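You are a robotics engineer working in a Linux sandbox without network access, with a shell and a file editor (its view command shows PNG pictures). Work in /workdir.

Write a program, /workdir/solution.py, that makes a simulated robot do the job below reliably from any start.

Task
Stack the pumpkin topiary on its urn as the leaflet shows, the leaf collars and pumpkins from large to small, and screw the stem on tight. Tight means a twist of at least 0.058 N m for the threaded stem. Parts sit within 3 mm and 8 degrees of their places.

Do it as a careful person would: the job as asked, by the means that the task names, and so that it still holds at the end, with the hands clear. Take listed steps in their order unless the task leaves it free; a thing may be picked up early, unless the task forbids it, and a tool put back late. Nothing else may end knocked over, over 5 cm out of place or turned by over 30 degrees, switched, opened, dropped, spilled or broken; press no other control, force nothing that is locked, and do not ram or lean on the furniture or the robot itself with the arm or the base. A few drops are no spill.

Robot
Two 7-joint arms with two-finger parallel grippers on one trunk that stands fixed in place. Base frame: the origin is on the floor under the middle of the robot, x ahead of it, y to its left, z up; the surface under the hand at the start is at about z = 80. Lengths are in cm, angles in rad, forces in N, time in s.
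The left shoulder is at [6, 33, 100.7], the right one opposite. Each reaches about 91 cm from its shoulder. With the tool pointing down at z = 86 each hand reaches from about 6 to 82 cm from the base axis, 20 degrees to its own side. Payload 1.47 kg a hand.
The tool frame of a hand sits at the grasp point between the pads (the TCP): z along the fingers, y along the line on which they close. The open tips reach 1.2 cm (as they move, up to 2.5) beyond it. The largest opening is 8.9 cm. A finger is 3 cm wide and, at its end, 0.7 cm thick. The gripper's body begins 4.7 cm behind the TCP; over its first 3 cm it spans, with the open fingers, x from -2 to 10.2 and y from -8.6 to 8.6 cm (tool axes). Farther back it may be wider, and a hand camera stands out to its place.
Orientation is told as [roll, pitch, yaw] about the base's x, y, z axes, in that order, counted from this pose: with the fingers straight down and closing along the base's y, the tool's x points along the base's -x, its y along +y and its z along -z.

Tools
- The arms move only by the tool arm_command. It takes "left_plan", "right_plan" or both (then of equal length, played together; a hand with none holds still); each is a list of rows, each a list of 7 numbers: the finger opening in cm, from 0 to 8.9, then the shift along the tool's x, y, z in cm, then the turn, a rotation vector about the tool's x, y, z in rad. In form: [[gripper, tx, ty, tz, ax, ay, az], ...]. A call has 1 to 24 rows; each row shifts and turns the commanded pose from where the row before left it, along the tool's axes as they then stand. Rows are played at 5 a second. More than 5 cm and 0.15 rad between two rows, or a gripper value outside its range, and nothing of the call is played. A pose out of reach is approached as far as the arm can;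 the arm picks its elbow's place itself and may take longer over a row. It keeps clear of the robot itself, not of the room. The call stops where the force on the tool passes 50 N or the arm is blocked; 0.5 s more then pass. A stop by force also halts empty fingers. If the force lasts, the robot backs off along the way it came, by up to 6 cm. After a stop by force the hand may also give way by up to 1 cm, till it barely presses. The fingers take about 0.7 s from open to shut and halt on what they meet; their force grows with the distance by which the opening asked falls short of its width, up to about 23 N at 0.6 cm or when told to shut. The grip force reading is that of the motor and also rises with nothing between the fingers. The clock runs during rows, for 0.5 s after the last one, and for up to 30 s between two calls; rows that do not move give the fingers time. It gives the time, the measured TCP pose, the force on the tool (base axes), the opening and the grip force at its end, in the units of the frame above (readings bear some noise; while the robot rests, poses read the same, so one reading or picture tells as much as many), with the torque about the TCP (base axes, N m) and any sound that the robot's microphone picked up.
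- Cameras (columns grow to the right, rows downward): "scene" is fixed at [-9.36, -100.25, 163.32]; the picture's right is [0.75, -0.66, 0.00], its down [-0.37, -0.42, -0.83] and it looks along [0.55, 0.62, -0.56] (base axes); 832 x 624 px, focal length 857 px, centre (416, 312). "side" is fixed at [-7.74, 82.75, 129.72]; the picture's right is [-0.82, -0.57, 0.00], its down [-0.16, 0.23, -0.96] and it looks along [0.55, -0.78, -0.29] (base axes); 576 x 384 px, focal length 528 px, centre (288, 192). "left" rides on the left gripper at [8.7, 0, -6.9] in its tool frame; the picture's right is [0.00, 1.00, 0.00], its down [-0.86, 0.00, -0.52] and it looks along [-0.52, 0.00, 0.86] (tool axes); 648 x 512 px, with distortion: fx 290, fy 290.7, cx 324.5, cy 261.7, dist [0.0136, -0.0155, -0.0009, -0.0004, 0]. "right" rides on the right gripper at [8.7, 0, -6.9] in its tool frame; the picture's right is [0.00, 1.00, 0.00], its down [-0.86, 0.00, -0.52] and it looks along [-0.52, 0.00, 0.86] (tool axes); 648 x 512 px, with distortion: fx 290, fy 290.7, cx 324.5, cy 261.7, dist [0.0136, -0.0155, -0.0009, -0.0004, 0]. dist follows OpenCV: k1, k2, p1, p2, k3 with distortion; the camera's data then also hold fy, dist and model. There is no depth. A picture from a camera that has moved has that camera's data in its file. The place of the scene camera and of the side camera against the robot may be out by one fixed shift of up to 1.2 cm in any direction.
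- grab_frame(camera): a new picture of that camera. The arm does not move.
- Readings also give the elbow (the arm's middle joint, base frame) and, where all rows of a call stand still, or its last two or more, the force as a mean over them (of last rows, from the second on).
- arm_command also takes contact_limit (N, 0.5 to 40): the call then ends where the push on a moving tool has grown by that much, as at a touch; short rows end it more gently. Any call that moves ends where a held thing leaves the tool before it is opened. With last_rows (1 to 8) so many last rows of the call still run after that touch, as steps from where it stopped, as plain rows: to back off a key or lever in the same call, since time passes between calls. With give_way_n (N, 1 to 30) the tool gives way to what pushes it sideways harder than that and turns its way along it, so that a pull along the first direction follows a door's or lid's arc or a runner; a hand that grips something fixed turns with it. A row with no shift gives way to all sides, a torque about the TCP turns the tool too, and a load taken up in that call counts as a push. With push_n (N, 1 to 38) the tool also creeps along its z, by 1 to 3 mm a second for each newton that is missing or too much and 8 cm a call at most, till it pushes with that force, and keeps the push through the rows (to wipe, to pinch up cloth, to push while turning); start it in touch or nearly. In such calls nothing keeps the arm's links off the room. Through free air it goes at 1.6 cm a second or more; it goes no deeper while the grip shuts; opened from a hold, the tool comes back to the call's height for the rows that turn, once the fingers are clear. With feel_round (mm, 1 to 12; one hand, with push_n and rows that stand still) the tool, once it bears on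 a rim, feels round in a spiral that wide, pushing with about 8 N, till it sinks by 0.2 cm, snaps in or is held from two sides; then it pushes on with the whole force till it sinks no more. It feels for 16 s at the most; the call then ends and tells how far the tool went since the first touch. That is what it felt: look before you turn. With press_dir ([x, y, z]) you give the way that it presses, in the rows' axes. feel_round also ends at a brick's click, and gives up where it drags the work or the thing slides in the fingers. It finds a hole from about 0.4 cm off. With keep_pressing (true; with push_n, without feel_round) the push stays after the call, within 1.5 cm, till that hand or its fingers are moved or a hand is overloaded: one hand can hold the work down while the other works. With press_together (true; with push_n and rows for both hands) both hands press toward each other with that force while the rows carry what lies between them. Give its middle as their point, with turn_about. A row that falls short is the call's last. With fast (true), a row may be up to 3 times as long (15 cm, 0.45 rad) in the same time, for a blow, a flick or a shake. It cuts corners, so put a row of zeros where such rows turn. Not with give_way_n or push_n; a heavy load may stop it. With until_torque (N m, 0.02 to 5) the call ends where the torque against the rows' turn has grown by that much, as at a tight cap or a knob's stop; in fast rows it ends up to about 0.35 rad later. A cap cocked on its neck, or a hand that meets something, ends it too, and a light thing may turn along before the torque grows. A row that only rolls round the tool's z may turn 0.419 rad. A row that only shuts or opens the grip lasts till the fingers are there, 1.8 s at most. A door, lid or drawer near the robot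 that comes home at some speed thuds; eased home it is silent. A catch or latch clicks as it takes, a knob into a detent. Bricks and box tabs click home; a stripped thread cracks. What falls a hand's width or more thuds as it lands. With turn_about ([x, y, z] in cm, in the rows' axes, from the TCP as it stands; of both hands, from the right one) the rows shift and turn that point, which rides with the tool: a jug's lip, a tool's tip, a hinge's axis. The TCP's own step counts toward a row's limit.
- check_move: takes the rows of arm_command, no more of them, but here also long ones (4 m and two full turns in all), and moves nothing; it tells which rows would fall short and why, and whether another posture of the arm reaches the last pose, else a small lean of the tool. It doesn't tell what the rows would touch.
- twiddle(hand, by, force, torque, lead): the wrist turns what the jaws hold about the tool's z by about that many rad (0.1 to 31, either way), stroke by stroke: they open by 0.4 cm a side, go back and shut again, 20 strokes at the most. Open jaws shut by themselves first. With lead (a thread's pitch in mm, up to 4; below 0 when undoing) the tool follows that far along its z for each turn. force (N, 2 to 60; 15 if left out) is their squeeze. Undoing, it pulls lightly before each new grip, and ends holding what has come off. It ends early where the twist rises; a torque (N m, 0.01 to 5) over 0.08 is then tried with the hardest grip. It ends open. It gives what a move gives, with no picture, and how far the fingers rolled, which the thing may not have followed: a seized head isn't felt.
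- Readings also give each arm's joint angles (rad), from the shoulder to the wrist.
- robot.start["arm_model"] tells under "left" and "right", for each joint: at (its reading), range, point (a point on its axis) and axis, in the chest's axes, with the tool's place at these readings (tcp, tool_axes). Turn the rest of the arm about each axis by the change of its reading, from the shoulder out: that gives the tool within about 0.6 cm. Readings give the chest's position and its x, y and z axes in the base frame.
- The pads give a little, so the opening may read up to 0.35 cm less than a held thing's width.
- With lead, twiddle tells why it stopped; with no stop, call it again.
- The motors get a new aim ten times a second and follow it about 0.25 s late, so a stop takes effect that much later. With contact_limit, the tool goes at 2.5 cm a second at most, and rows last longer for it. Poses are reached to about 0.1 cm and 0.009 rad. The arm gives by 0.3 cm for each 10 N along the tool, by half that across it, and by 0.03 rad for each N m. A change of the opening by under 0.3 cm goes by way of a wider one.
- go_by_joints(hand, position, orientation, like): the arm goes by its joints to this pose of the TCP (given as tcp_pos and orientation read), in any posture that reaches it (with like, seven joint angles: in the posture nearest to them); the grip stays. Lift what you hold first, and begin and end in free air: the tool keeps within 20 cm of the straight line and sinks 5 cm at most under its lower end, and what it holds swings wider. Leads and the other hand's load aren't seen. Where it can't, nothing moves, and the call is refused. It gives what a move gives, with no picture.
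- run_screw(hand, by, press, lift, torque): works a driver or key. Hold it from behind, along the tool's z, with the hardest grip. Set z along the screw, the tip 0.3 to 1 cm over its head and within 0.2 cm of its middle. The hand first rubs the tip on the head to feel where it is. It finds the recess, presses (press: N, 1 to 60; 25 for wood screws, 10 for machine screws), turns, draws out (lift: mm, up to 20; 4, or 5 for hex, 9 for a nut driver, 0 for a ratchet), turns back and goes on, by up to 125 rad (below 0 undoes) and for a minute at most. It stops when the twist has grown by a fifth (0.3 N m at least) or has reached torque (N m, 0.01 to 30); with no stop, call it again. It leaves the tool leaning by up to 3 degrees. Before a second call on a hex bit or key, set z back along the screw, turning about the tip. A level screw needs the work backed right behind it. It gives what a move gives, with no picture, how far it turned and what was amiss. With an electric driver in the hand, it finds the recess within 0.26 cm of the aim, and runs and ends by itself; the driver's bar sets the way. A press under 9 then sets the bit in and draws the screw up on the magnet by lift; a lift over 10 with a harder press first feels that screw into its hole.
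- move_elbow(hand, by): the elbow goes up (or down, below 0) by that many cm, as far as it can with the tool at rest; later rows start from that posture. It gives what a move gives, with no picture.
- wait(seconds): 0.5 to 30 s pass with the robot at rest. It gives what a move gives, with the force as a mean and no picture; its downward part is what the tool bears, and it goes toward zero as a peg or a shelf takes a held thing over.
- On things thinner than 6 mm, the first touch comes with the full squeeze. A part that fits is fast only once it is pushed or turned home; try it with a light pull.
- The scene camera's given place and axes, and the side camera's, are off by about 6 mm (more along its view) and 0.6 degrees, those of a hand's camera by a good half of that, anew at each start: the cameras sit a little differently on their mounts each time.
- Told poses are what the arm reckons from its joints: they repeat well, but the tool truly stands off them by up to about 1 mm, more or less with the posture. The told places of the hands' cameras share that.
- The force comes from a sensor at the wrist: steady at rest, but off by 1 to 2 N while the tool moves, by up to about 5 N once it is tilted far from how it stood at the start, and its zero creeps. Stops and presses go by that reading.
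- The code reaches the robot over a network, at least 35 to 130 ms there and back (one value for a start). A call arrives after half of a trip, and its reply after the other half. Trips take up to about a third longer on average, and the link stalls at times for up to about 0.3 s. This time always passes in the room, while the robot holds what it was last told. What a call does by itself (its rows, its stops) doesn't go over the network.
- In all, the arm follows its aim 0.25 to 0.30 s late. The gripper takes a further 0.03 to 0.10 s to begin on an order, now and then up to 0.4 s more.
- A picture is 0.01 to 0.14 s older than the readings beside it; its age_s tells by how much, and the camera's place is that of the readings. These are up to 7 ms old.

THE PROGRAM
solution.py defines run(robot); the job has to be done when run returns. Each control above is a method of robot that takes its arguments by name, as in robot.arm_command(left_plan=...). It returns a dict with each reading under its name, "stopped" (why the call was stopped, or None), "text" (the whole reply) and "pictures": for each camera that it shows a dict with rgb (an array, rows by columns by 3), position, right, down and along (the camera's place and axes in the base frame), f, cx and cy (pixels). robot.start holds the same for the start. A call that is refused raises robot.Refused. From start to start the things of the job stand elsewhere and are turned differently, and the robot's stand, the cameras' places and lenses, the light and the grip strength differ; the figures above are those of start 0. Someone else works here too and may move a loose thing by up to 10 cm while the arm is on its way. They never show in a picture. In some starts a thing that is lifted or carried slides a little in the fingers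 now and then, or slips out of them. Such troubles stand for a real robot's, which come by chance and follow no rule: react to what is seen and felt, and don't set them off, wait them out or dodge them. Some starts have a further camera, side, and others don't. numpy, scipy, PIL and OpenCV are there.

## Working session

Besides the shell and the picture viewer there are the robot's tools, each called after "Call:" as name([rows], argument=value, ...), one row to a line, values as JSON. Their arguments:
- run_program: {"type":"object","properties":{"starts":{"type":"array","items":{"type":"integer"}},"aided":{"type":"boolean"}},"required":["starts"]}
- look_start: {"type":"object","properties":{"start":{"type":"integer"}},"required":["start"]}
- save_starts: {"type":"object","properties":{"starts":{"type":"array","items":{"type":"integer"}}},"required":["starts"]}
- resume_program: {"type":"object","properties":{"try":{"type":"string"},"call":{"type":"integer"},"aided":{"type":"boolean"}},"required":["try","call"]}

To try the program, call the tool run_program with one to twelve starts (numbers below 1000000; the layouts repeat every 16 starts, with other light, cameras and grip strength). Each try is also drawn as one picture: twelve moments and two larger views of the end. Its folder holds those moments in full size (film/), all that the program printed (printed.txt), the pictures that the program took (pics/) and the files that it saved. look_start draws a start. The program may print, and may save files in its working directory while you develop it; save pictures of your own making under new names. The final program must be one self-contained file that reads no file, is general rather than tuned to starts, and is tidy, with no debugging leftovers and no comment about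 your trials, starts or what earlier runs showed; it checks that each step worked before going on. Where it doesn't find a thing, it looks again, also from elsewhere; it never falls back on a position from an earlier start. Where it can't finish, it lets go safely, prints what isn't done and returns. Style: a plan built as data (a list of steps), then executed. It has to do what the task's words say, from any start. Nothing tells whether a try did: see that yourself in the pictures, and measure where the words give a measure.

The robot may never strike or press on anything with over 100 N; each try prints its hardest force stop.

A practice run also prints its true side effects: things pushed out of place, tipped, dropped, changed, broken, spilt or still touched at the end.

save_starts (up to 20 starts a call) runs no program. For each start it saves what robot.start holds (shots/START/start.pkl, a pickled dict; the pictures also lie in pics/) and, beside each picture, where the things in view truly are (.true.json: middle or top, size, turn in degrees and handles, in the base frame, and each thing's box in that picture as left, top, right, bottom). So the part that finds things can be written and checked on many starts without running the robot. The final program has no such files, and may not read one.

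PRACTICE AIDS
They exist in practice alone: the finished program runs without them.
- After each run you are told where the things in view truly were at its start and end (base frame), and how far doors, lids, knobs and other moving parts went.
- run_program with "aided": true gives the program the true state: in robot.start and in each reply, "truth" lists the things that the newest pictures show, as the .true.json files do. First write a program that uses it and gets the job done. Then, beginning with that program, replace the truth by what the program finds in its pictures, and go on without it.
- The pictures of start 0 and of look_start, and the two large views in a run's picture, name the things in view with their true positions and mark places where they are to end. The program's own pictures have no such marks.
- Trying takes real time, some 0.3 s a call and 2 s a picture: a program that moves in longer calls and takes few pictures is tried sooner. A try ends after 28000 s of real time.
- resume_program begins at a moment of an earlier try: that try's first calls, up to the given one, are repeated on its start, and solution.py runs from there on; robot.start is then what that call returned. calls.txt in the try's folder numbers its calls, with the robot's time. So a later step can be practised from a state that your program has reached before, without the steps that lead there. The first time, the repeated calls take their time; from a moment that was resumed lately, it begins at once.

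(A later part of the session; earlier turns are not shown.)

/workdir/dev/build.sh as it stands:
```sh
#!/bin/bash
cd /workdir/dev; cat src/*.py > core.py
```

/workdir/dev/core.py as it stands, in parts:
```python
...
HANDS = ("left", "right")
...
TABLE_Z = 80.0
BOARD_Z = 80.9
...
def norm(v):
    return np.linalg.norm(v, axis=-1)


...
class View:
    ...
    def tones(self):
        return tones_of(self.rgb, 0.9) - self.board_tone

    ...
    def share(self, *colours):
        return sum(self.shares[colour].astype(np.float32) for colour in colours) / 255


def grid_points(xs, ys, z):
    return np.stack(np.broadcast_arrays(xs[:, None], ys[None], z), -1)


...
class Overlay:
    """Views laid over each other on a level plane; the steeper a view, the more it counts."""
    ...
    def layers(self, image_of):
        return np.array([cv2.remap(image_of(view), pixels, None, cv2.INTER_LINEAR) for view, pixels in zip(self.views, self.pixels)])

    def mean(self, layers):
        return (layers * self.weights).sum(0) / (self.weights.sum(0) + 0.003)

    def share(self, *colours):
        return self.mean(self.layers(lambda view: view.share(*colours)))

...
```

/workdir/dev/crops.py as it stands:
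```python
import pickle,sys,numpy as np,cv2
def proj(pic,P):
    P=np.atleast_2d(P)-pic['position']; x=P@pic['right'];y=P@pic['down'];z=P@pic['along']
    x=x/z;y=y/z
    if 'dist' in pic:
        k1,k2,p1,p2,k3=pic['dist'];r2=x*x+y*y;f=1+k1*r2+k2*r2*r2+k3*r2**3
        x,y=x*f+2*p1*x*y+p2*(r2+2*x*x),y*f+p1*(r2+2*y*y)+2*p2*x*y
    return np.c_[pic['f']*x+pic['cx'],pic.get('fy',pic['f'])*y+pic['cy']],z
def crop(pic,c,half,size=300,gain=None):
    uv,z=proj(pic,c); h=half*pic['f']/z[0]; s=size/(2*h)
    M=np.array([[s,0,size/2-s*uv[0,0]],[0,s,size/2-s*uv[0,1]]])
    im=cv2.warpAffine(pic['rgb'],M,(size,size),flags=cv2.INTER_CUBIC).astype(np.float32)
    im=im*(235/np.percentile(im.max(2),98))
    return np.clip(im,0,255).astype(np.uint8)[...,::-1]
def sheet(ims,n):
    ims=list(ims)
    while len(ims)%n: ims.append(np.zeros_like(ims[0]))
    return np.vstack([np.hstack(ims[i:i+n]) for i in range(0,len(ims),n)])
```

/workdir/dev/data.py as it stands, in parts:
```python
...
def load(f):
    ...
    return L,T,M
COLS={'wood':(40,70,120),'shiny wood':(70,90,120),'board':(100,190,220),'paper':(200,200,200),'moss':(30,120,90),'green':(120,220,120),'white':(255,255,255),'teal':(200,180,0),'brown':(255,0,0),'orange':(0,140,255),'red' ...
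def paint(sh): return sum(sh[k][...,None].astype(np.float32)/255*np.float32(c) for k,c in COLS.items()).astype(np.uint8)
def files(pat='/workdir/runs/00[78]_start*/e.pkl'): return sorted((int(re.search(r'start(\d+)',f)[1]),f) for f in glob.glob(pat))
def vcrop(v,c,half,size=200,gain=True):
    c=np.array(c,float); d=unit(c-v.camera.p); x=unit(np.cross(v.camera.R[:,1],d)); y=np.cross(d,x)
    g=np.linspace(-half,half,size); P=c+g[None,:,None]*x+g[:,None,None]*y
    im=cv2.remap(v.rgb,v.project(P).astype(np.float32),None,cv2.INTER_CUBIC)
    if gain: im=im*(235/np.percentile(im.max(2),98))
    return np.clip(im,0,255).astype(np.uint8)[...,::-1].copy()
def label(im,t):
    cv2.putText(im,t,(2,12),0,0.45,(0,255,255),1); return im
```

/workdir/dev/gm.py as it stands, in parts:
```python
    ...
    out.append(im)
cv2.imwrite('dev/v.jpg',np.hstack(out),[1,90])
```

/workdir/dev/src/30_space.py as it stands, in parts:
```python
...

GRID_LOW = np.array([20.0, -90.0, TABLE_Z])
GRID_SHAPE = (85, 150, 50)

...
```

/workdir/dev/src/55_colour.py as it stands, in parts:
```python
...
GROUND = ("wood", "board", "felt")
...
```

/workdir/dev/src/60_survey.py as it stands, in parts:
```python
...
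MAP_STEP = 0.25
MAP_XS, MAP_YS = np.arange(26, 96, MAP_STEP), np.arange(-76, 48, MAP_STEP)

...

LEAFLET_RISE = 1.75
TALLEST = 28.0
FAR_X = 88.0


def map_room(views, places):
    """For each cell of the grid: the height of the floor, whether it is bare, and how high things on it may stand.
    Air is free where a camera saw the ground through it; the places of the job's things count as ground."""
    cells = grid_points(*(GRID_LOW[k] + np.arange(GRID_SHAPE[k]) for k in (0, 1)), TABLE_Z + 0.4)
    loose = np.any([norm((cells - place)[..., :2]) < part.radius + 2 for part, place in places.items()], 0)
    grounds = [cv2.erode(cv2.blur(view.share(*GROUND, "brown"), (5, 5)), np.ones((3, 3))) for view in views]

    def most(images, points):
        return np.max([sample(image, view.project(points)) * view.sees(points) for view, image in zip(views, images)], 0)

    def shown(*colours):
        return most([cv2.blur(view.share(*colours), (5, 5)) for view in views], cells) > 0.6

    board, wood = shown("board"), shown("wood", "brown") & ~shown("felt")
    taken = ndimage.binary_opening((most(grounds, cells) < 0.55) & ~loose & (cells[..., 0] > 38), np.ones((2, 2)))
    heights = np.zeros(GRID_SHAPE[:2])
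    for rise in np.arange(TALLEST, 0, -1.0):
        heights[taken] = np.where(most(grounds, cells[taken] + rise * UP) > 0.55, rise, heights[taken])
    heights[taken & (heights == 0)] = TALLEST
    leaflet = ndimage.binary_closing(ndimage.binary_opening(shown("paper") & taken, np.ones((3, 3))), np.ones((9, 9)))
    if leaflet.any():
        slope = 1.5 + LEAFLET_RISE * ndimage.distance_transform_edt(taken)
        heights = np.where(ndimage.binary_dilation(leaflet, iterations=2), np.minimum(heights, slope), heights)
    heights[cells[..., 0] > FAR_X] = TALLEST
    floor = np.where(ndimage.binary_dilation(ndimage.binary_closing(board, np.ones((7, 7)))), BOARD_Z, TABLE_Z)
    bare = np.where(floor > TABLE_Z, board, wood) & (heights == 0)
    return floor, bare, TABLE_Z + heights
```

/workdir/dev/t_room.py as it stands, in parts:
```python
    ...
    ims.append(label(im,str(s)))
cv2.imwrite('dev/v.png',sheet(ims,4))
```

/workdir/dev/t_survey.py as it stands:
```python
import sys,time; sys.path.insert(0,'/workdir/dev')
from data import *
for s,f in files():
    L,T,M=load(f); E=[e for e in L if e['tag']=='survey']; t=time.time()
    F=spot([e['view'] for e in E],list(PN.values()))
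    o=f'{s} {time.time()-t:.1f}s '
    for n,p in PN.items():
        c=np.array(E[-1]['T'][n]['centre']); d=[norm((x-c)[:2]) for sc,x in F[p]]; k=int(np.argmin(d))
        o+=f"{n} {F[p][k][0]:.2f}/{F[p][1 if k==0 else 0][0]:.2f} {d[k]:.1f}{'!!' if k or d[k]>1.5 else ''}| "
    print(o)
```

View /workdir/dev/v.png

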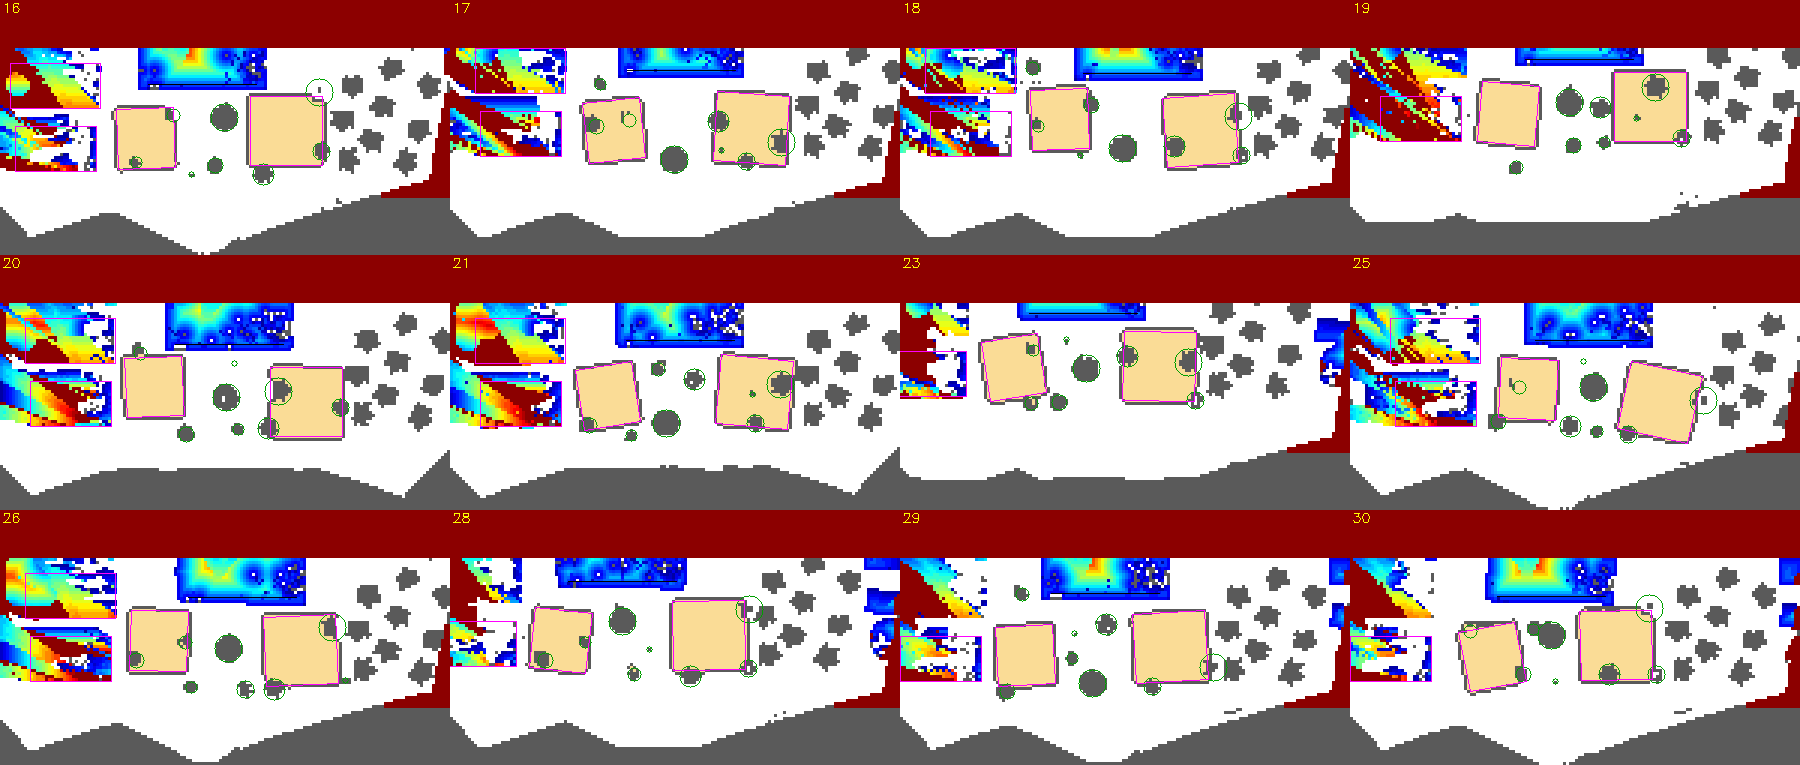

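```bash
cd /workdir && cat > dev/t_room2.py <<'E'
import sys,time; sys.path.insert(0,'/workdir/dev')
from data import *
from crops import sheet
ims=[]
for s,f in files():
    if s not in (16,23,28,30): continue
    L,T,M=load(f); E=[e for e in L if e['tag']=='survey']; V=[e['view'] for e in E]
    O=Overlay(V,80.2)
    rgb=np.stack([O.mean(O.layers(lambda v:v.rgb[...,k]/np.exp(v.board_tone[0])*190)) for k in (2,1,0)],-1)
    g=O.share(*GROUND,'brown')
    l=O.layers(lambda v:cv2.blur(v.tones[...,0],(5,5))); l=np.where(O.weights>0,l,-3).max(0)
    for x in (rgb,np.repeat(g[...,None]*255,3,2),cv2.applyColorMap(np.uint8(np.clip((l+2)*127,0,255)),cv2.COLORMAP_JET)):
        ims.append(np.uint8(np.clip(x,0,255))[::-1,::-1].copy())
cv2.imwrite('dev/v.jpg',sheet(ims,3))
E
python3 dev/t_room2.py
```

```text
(no output)
```

View /workdir/dev/v.jpg

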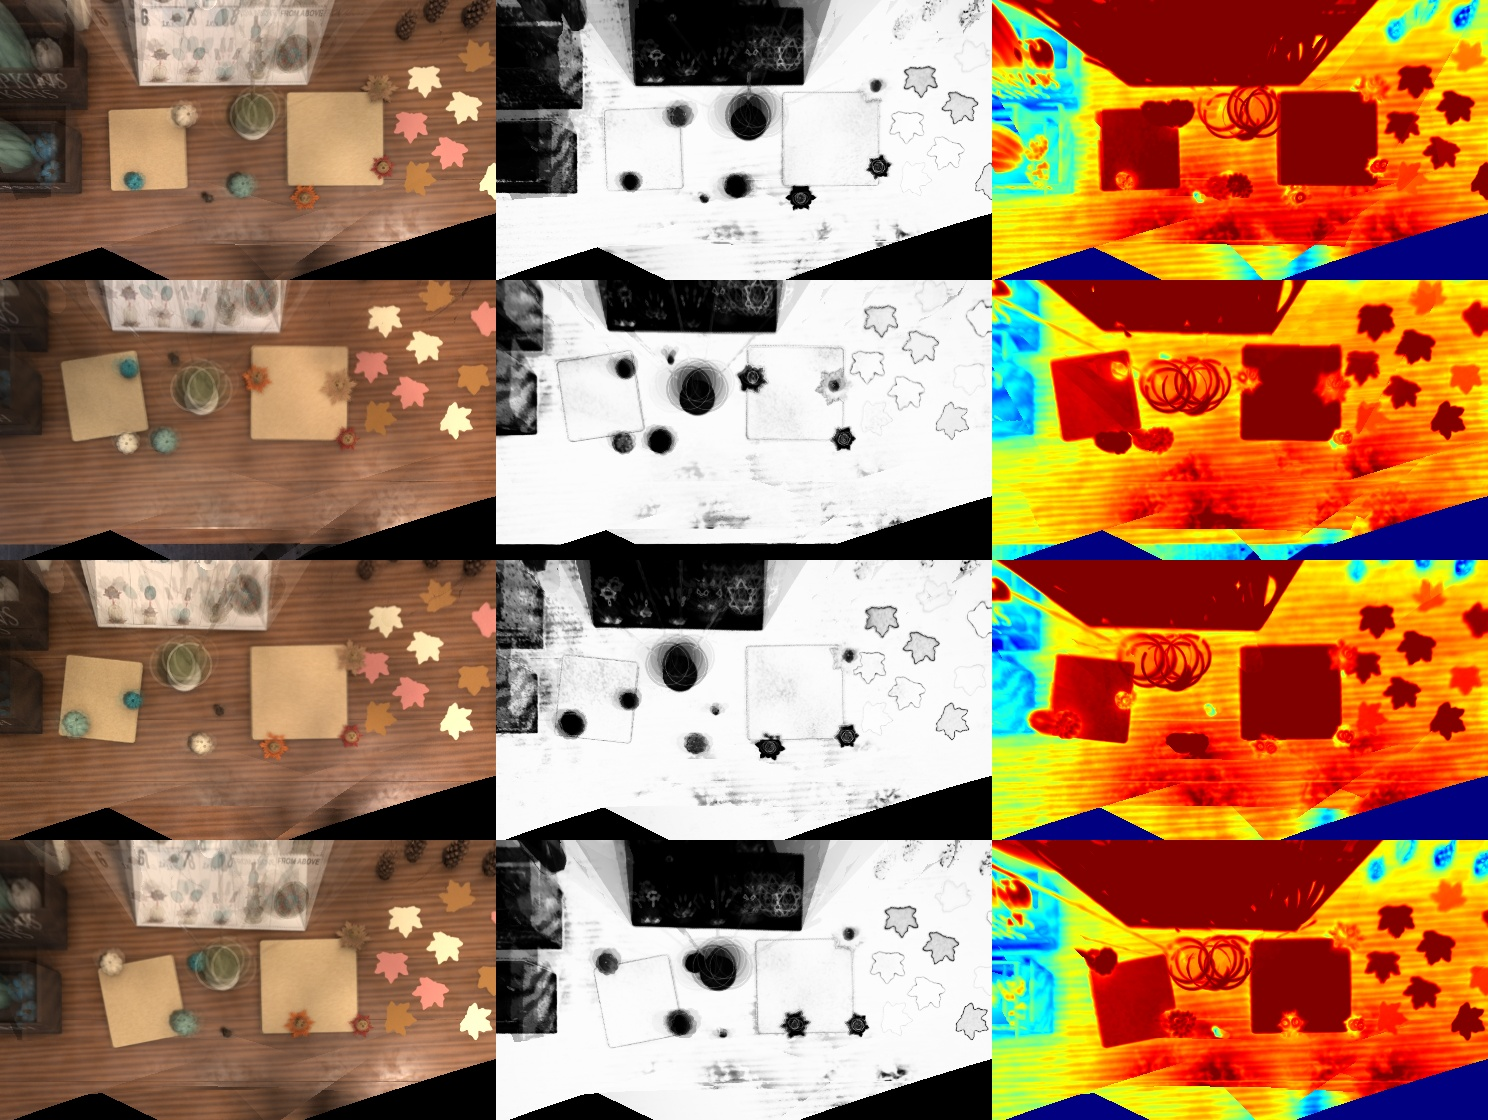

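```bash
cd /workdir && python3 - <<'E'
p='dev/src/60_survey.py'; s=open(p).read()
a=s.index('LEAFLET_RISE')
s=s[:a]+'''LEAFLET_RISE = 1.75
CLUTTER_HEIGHT = 15.0
TALLEST = 28.0
NEAR_X, FAR_X = 39.0, 88.0


def map_room(views, places):
    """For each cell of the grid: the height of the floor, whether it is bare, and how high things on it may stand.
    Whatever is neither ground nor one of the job's things, at their places, is taken to be in the way."""
    cells = grid_points(MAP_XS[::4], MAP_YS[::4], TABLE_Z)
    overlay = Overlay(views, TABLE_Z + 0.4)
    ground, board, wood, paper = (cv2.blur(overlay.share(*colours), (5, 5))[::4, ::4]
                                  for colours in (GROUND + ("brown",), ("board",), ("wood", "brown"), ("paper",)))
    loose = np.any([norm((cells - place)[..., :2]) < 1.3 * part.radius + 1.5 for part, place in places.items()], 0)

    def tidied(mask, speck, hole):
        mask = cv2.morphologyEx(mask.astype(np.uint8), cv2.MORPH_OPEN, np.ones((speck, speck)))
        return cv2.morphologyEx(mask, cv2.MORPH_CLOSE, np.ones((hole, hole))) > 0

    taken = tidied((ground < 0.55) & ~loose & (cells[..., 0] > NEAR_X), 3, 7)
    leaflet = tidied(taken & (paper > 0.5), 3, 11)
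    heights = np.where(ndimage.binary_dilation(taken), CLUTTER_HEIGHT, 0.0)
    depth = np.cumsum(ndimage.binary_dilation(leaflet) & taken, 0)
    on_slope = ndimage.binary_dilation(leaflet, iterations=3) & (heights > 0)
    heights[on_slope] = np.minimum(1 + LEAFLET_RISE * ndimage.maximum_filter(depth, (1, 5)), TALLEST)[on_slope]
    heights[cells[..., 0] > FAR_X] = TALLEST
    floor = np.where(ndimage.binary_dilation(tidied(board > 0.5, 3, 9)), BOARD_Z, TABLE_Z)
    bare = (np.where(floor > TABLE_Z, board, wood) > 0.6) & (heights == 0)
    return floor, bare, TABLE_Z + heights


'''
s=s.replace("np.arange(26, 96, MAP_STEP), np.arange(-76, 48, MAP_STEP)","(GRID_LOW[k] + np.arange(0, GRID_SHAPE[k], MAP_STEP) for k in (0, 1))")
open(p,'w').write(s)
p='dev/src/30_space.py'; s=open(p).read()
s=s.replace("[20.0, -90.0, TABLE_Z]","[26.0, -78.0, TABLE_Z]").replace("(85, 150, 50)","(70, 130, 50)")
open(p,'w').write(s)
p='dev/src/55_colour.py'; s=open(p).read()
s=s.replace('''    ("moss"''','''    ("crate", (-1.45, 0.07, -0.11), (0.25, 0.03, 0.035)),
    ("moss"''')
open(p,'w').write(s)
p='dev/t_room.py'; s=open(p).read()
s=s.replace("59.5-y","51.5-y").replace("104.5-x","95.5-x").replace("[:12]","").replace("sheet(ims,4)","sheet(ims,5)")
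open(p,'w').write(s)
E
dev/build.sh; python3 dev/t_room.py | tail -1;  python3 dev/t_survey.py | awk -F'|' '{print $8}' | tr '\n' ' '
```

```text
0.32100367546081543
 stem 0.35/0.09 0.4  stem 0.46/0.07 0.3  stem 0.38/0.09 0.7  stem 0.55/0.10 0.4  stem 0.25/0.10 0.4  stem 0.57/0.10 0.3  stem 0.33/0.06 0.5  stem 0.27/0.11 0.3  stem 0.35/0.09 1.3  stem 0.34/0.10 0.1  stem 0.35/0.09 0.5  stem 0.38/0.11 0.3  stem 0.39/0.07 0.5  stem 0.37/0.09 0.9 
```

View /workdir/dev/v.png

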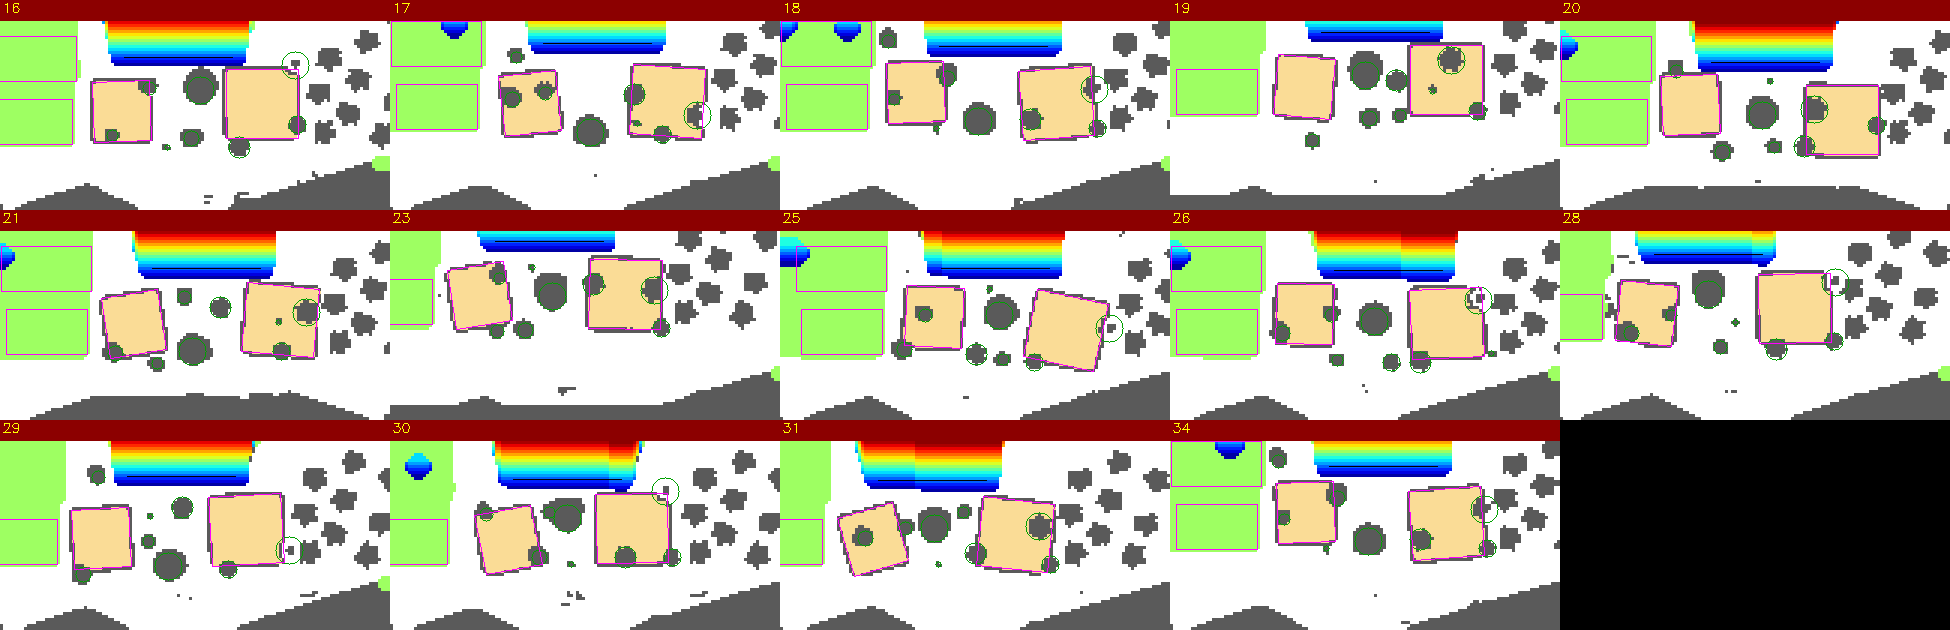

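```bash
cd /workdir && sed -i 's/leaflet = tidied(taken & (paper > 0.5), 3, 11)/leaflet = ndimage.binary_opening(tidied(taken \& (paper > 0.5), 3, 11), np.ones((1, 21)))/' dev/src/60_survey.py && dev/build.sh
python3 - <<'E'
import sys; sys.path.insert(0,'/workdir/dev')
from data import *
from crops import sheet
ims=[]
for s,f in files():
    L,T,M=load(f)
    es=[e for e in L if e['tag']=='close stem']
    for e in es[:2]:
        t=e['T']['stem']; v=e['view']
        ims.append(label(vcrop(v,t['centre'],2.8,180),f"{s} t{t['tilt']}"))
        v.rgb=paint(v.shares)[...,::-1].astype(np.float32)
    ims.append(vcrop(v,t['centre'],2.8,180,False))
cv2.imwrite('dev/v.jpg',sheet(ims,9))
L=pickle.load(open('runs/004_start1/e.pkl','rb'))+pickle.load(open('runs/005_start1/e.pkl','rb'))
print([(e['tag'],e['cam']) for e in L])
ims=[label(cv2.resize(e['pic']['rgb'][...,::-1],(405,320),interpolation=cv2.INTER_AREA),e['tag']) for e in L if e['cam'] in HANDS and e['tag'].startswith('over')]
cv2.imwrite('dev/v2.jpg',sheet(ims[-8:],4))
E
```

```text
Traceback (most recent call last):
  File "<stdin>", line 11, in <module>
  File "/workdir/dev/data.py", line 20, in paint
    def paint(sh): return sum(sh[k][...,None].astype(np.float32)/255*np.float32(c) for k,c in COLS.items()).astype(np.uint8)
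                          ~~~^^^^^^^^^^^^^^^^^^^^^^^^^^^^^^^^^^^^^^^^^^^^^^^^^^^^^^^^^^^^^^^^^^^^^^^^^^^^^^
  File "/workdir/dev/data.py", line 20, in <genexpr>
    def paint(sh): return sum(sh[k][...,None].astype(np.float32)/255*np.float32(c) for k,c in COLS.items()).astype(np.uint8)
                              ~~^^^
KeyError: 'shiny wood'
```

View /workdir/dev/v.jpg

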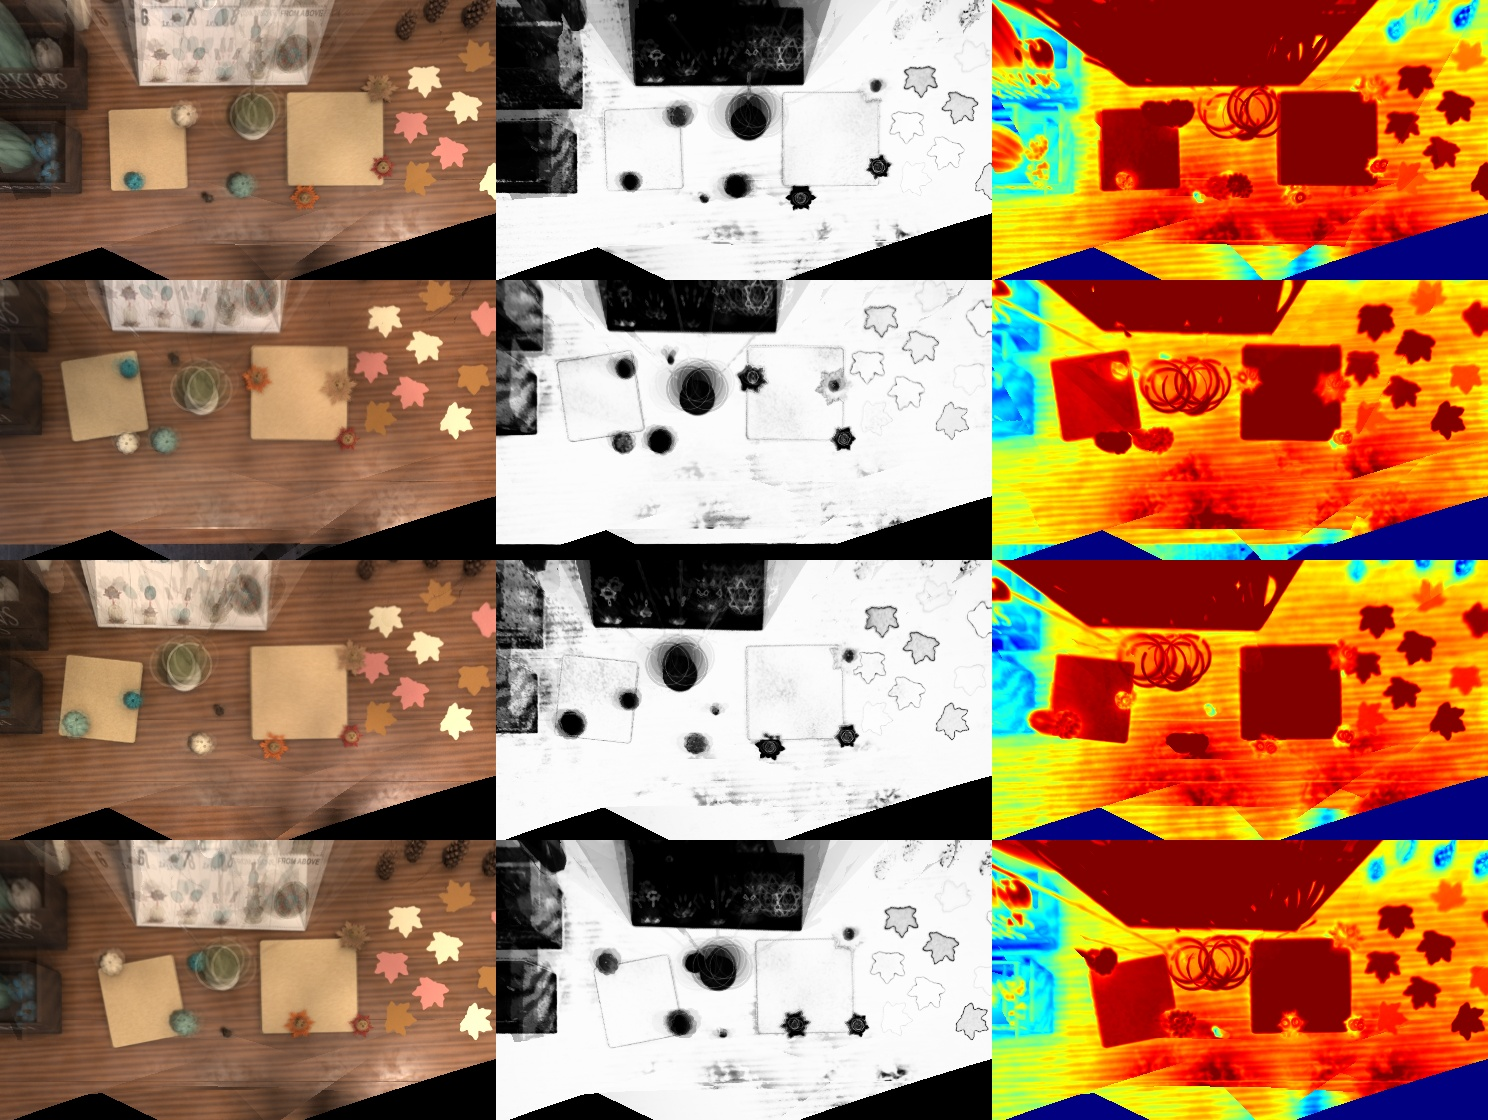

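View /workdir/dev/v2.jpg

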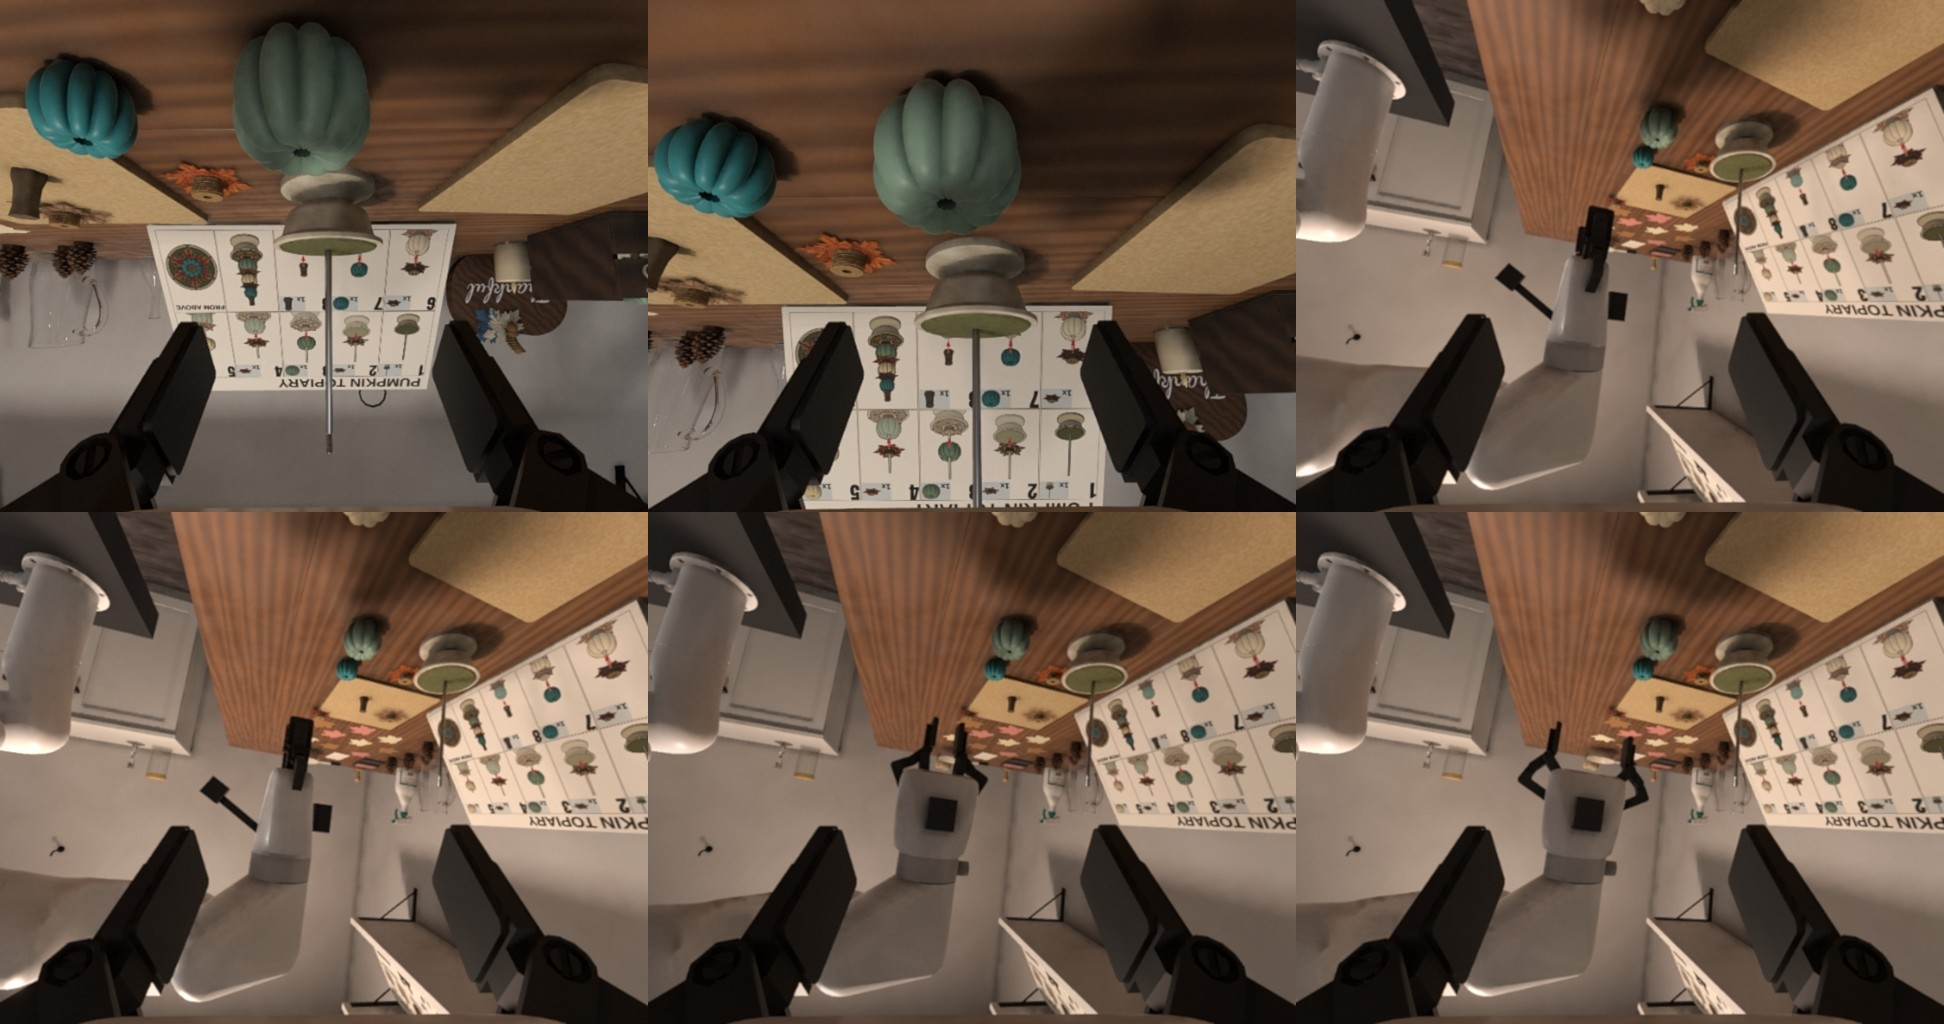

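```bash
cd /workdir && rm dev/v.jpg dev/v2.jpg dev/v.png; sed -i "s/'shiny wood':(70,90,120),//; s/'pink felt':(150,150,255),'cream felt':(190,255,220),'ochre felt':(0,100,150)/'felt':(150,150,255)/" dev/data.py
python3 - <<'E'
import sys; sys.path.insert(0,'/workdir/dev')
from data import *
from crops import sheet
ims=[]
for s,f in files():
    L,T,M=load(f)
    es=[e for e in L if e['tag']=='close stem']
    for e in es[:2]:
        t=e['T']['stem']; v=e['view']
        ims.append(label(vcrop(v,t['centre'],2.8,170),f"{s} t{t['tilt']}"))
        v.rgb=paint(v.shares)[...,::-1].astype(np.float32)
    ims.append(vcrop(v,t['centre'],2.8,170,False))
cv2.imwrite('dev/v.jpg',sheet(ims,9))
L=pickle.load(open('runs/004_start1/e.pkl','rb'))+pickle.load(open('runs/005_start1/e.pkl','rb'))
print([(e['tag'],e['cam'][0]) for e in L])
ims=[label(cv2.resize(e['pic']['rgb'][...,::-1],(405,320),interpolation=cv2.INTER_AREA),e['tag']) for e in L if e['cam'] in HANDS and e['tag'].startswith('over')]
cv2.imwrite('dev/v2.jpg',sheet(ims[-8:],4))
E
```

```text
[('precL', 'r'), ('atcL', 'r'), ('gripcL', 'r'), ('liftcL', 'r'), ('overcL', 'r'), ('incL', 'r'), ('seatcL', 'r'), ('', 's'), ('donecL', 'r'), ('prepL', 'r'), ('atpL', 'r'), ('grippL', 'r'), ('liftpL', 'r'), ('overpL', 'r'), ('inpL', 'r'), ('seatpL', 'r'), ('', 's'), ('donepL', 'r'), ('liftcL', 'r'), ('overcL', 'r'), ('incL', 'r'), ('feltcL', 'r'), ('seatcL', 'r'), ('donecL', 'r'), ('liftpL', 'r'), ('overpL', 'r'), ('inpL', 'r'), ('feltpL', 'r'), ('seatpL', 'r'), ('donepL', 'r'), ('liftcM', 'r'), ('overcM', 'r'), ('incM', 'r'), ('seatcM', 'r'), ('donecM', 'r'), ('liftpM', 'r'), ('overpM', 'r'), ('inpM', 'r'), ('feltpM', 'r'), ('seatpM', 'r'), ('donepM', 'r'), ('liftcS', 'r'), ('overcS', 'r'), ('incS', 'r'), ('feltcS', 'r'), ('seatcS',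 'r'), ('donecS', 'r'), ('liftpS', 'l'), ('overpS', 'l'), ('inpS', 'l'), ('seatpS', 'l'), ('donepS', 'l'), ('liftstem', 'r'), ('overstem', 'r'), ('instem', 'r'), ('feltstem', 'r'), ('seatstem', 'r'), ('tw', 'r'), ('tw', 'r'), ('tw', 'r')]
```

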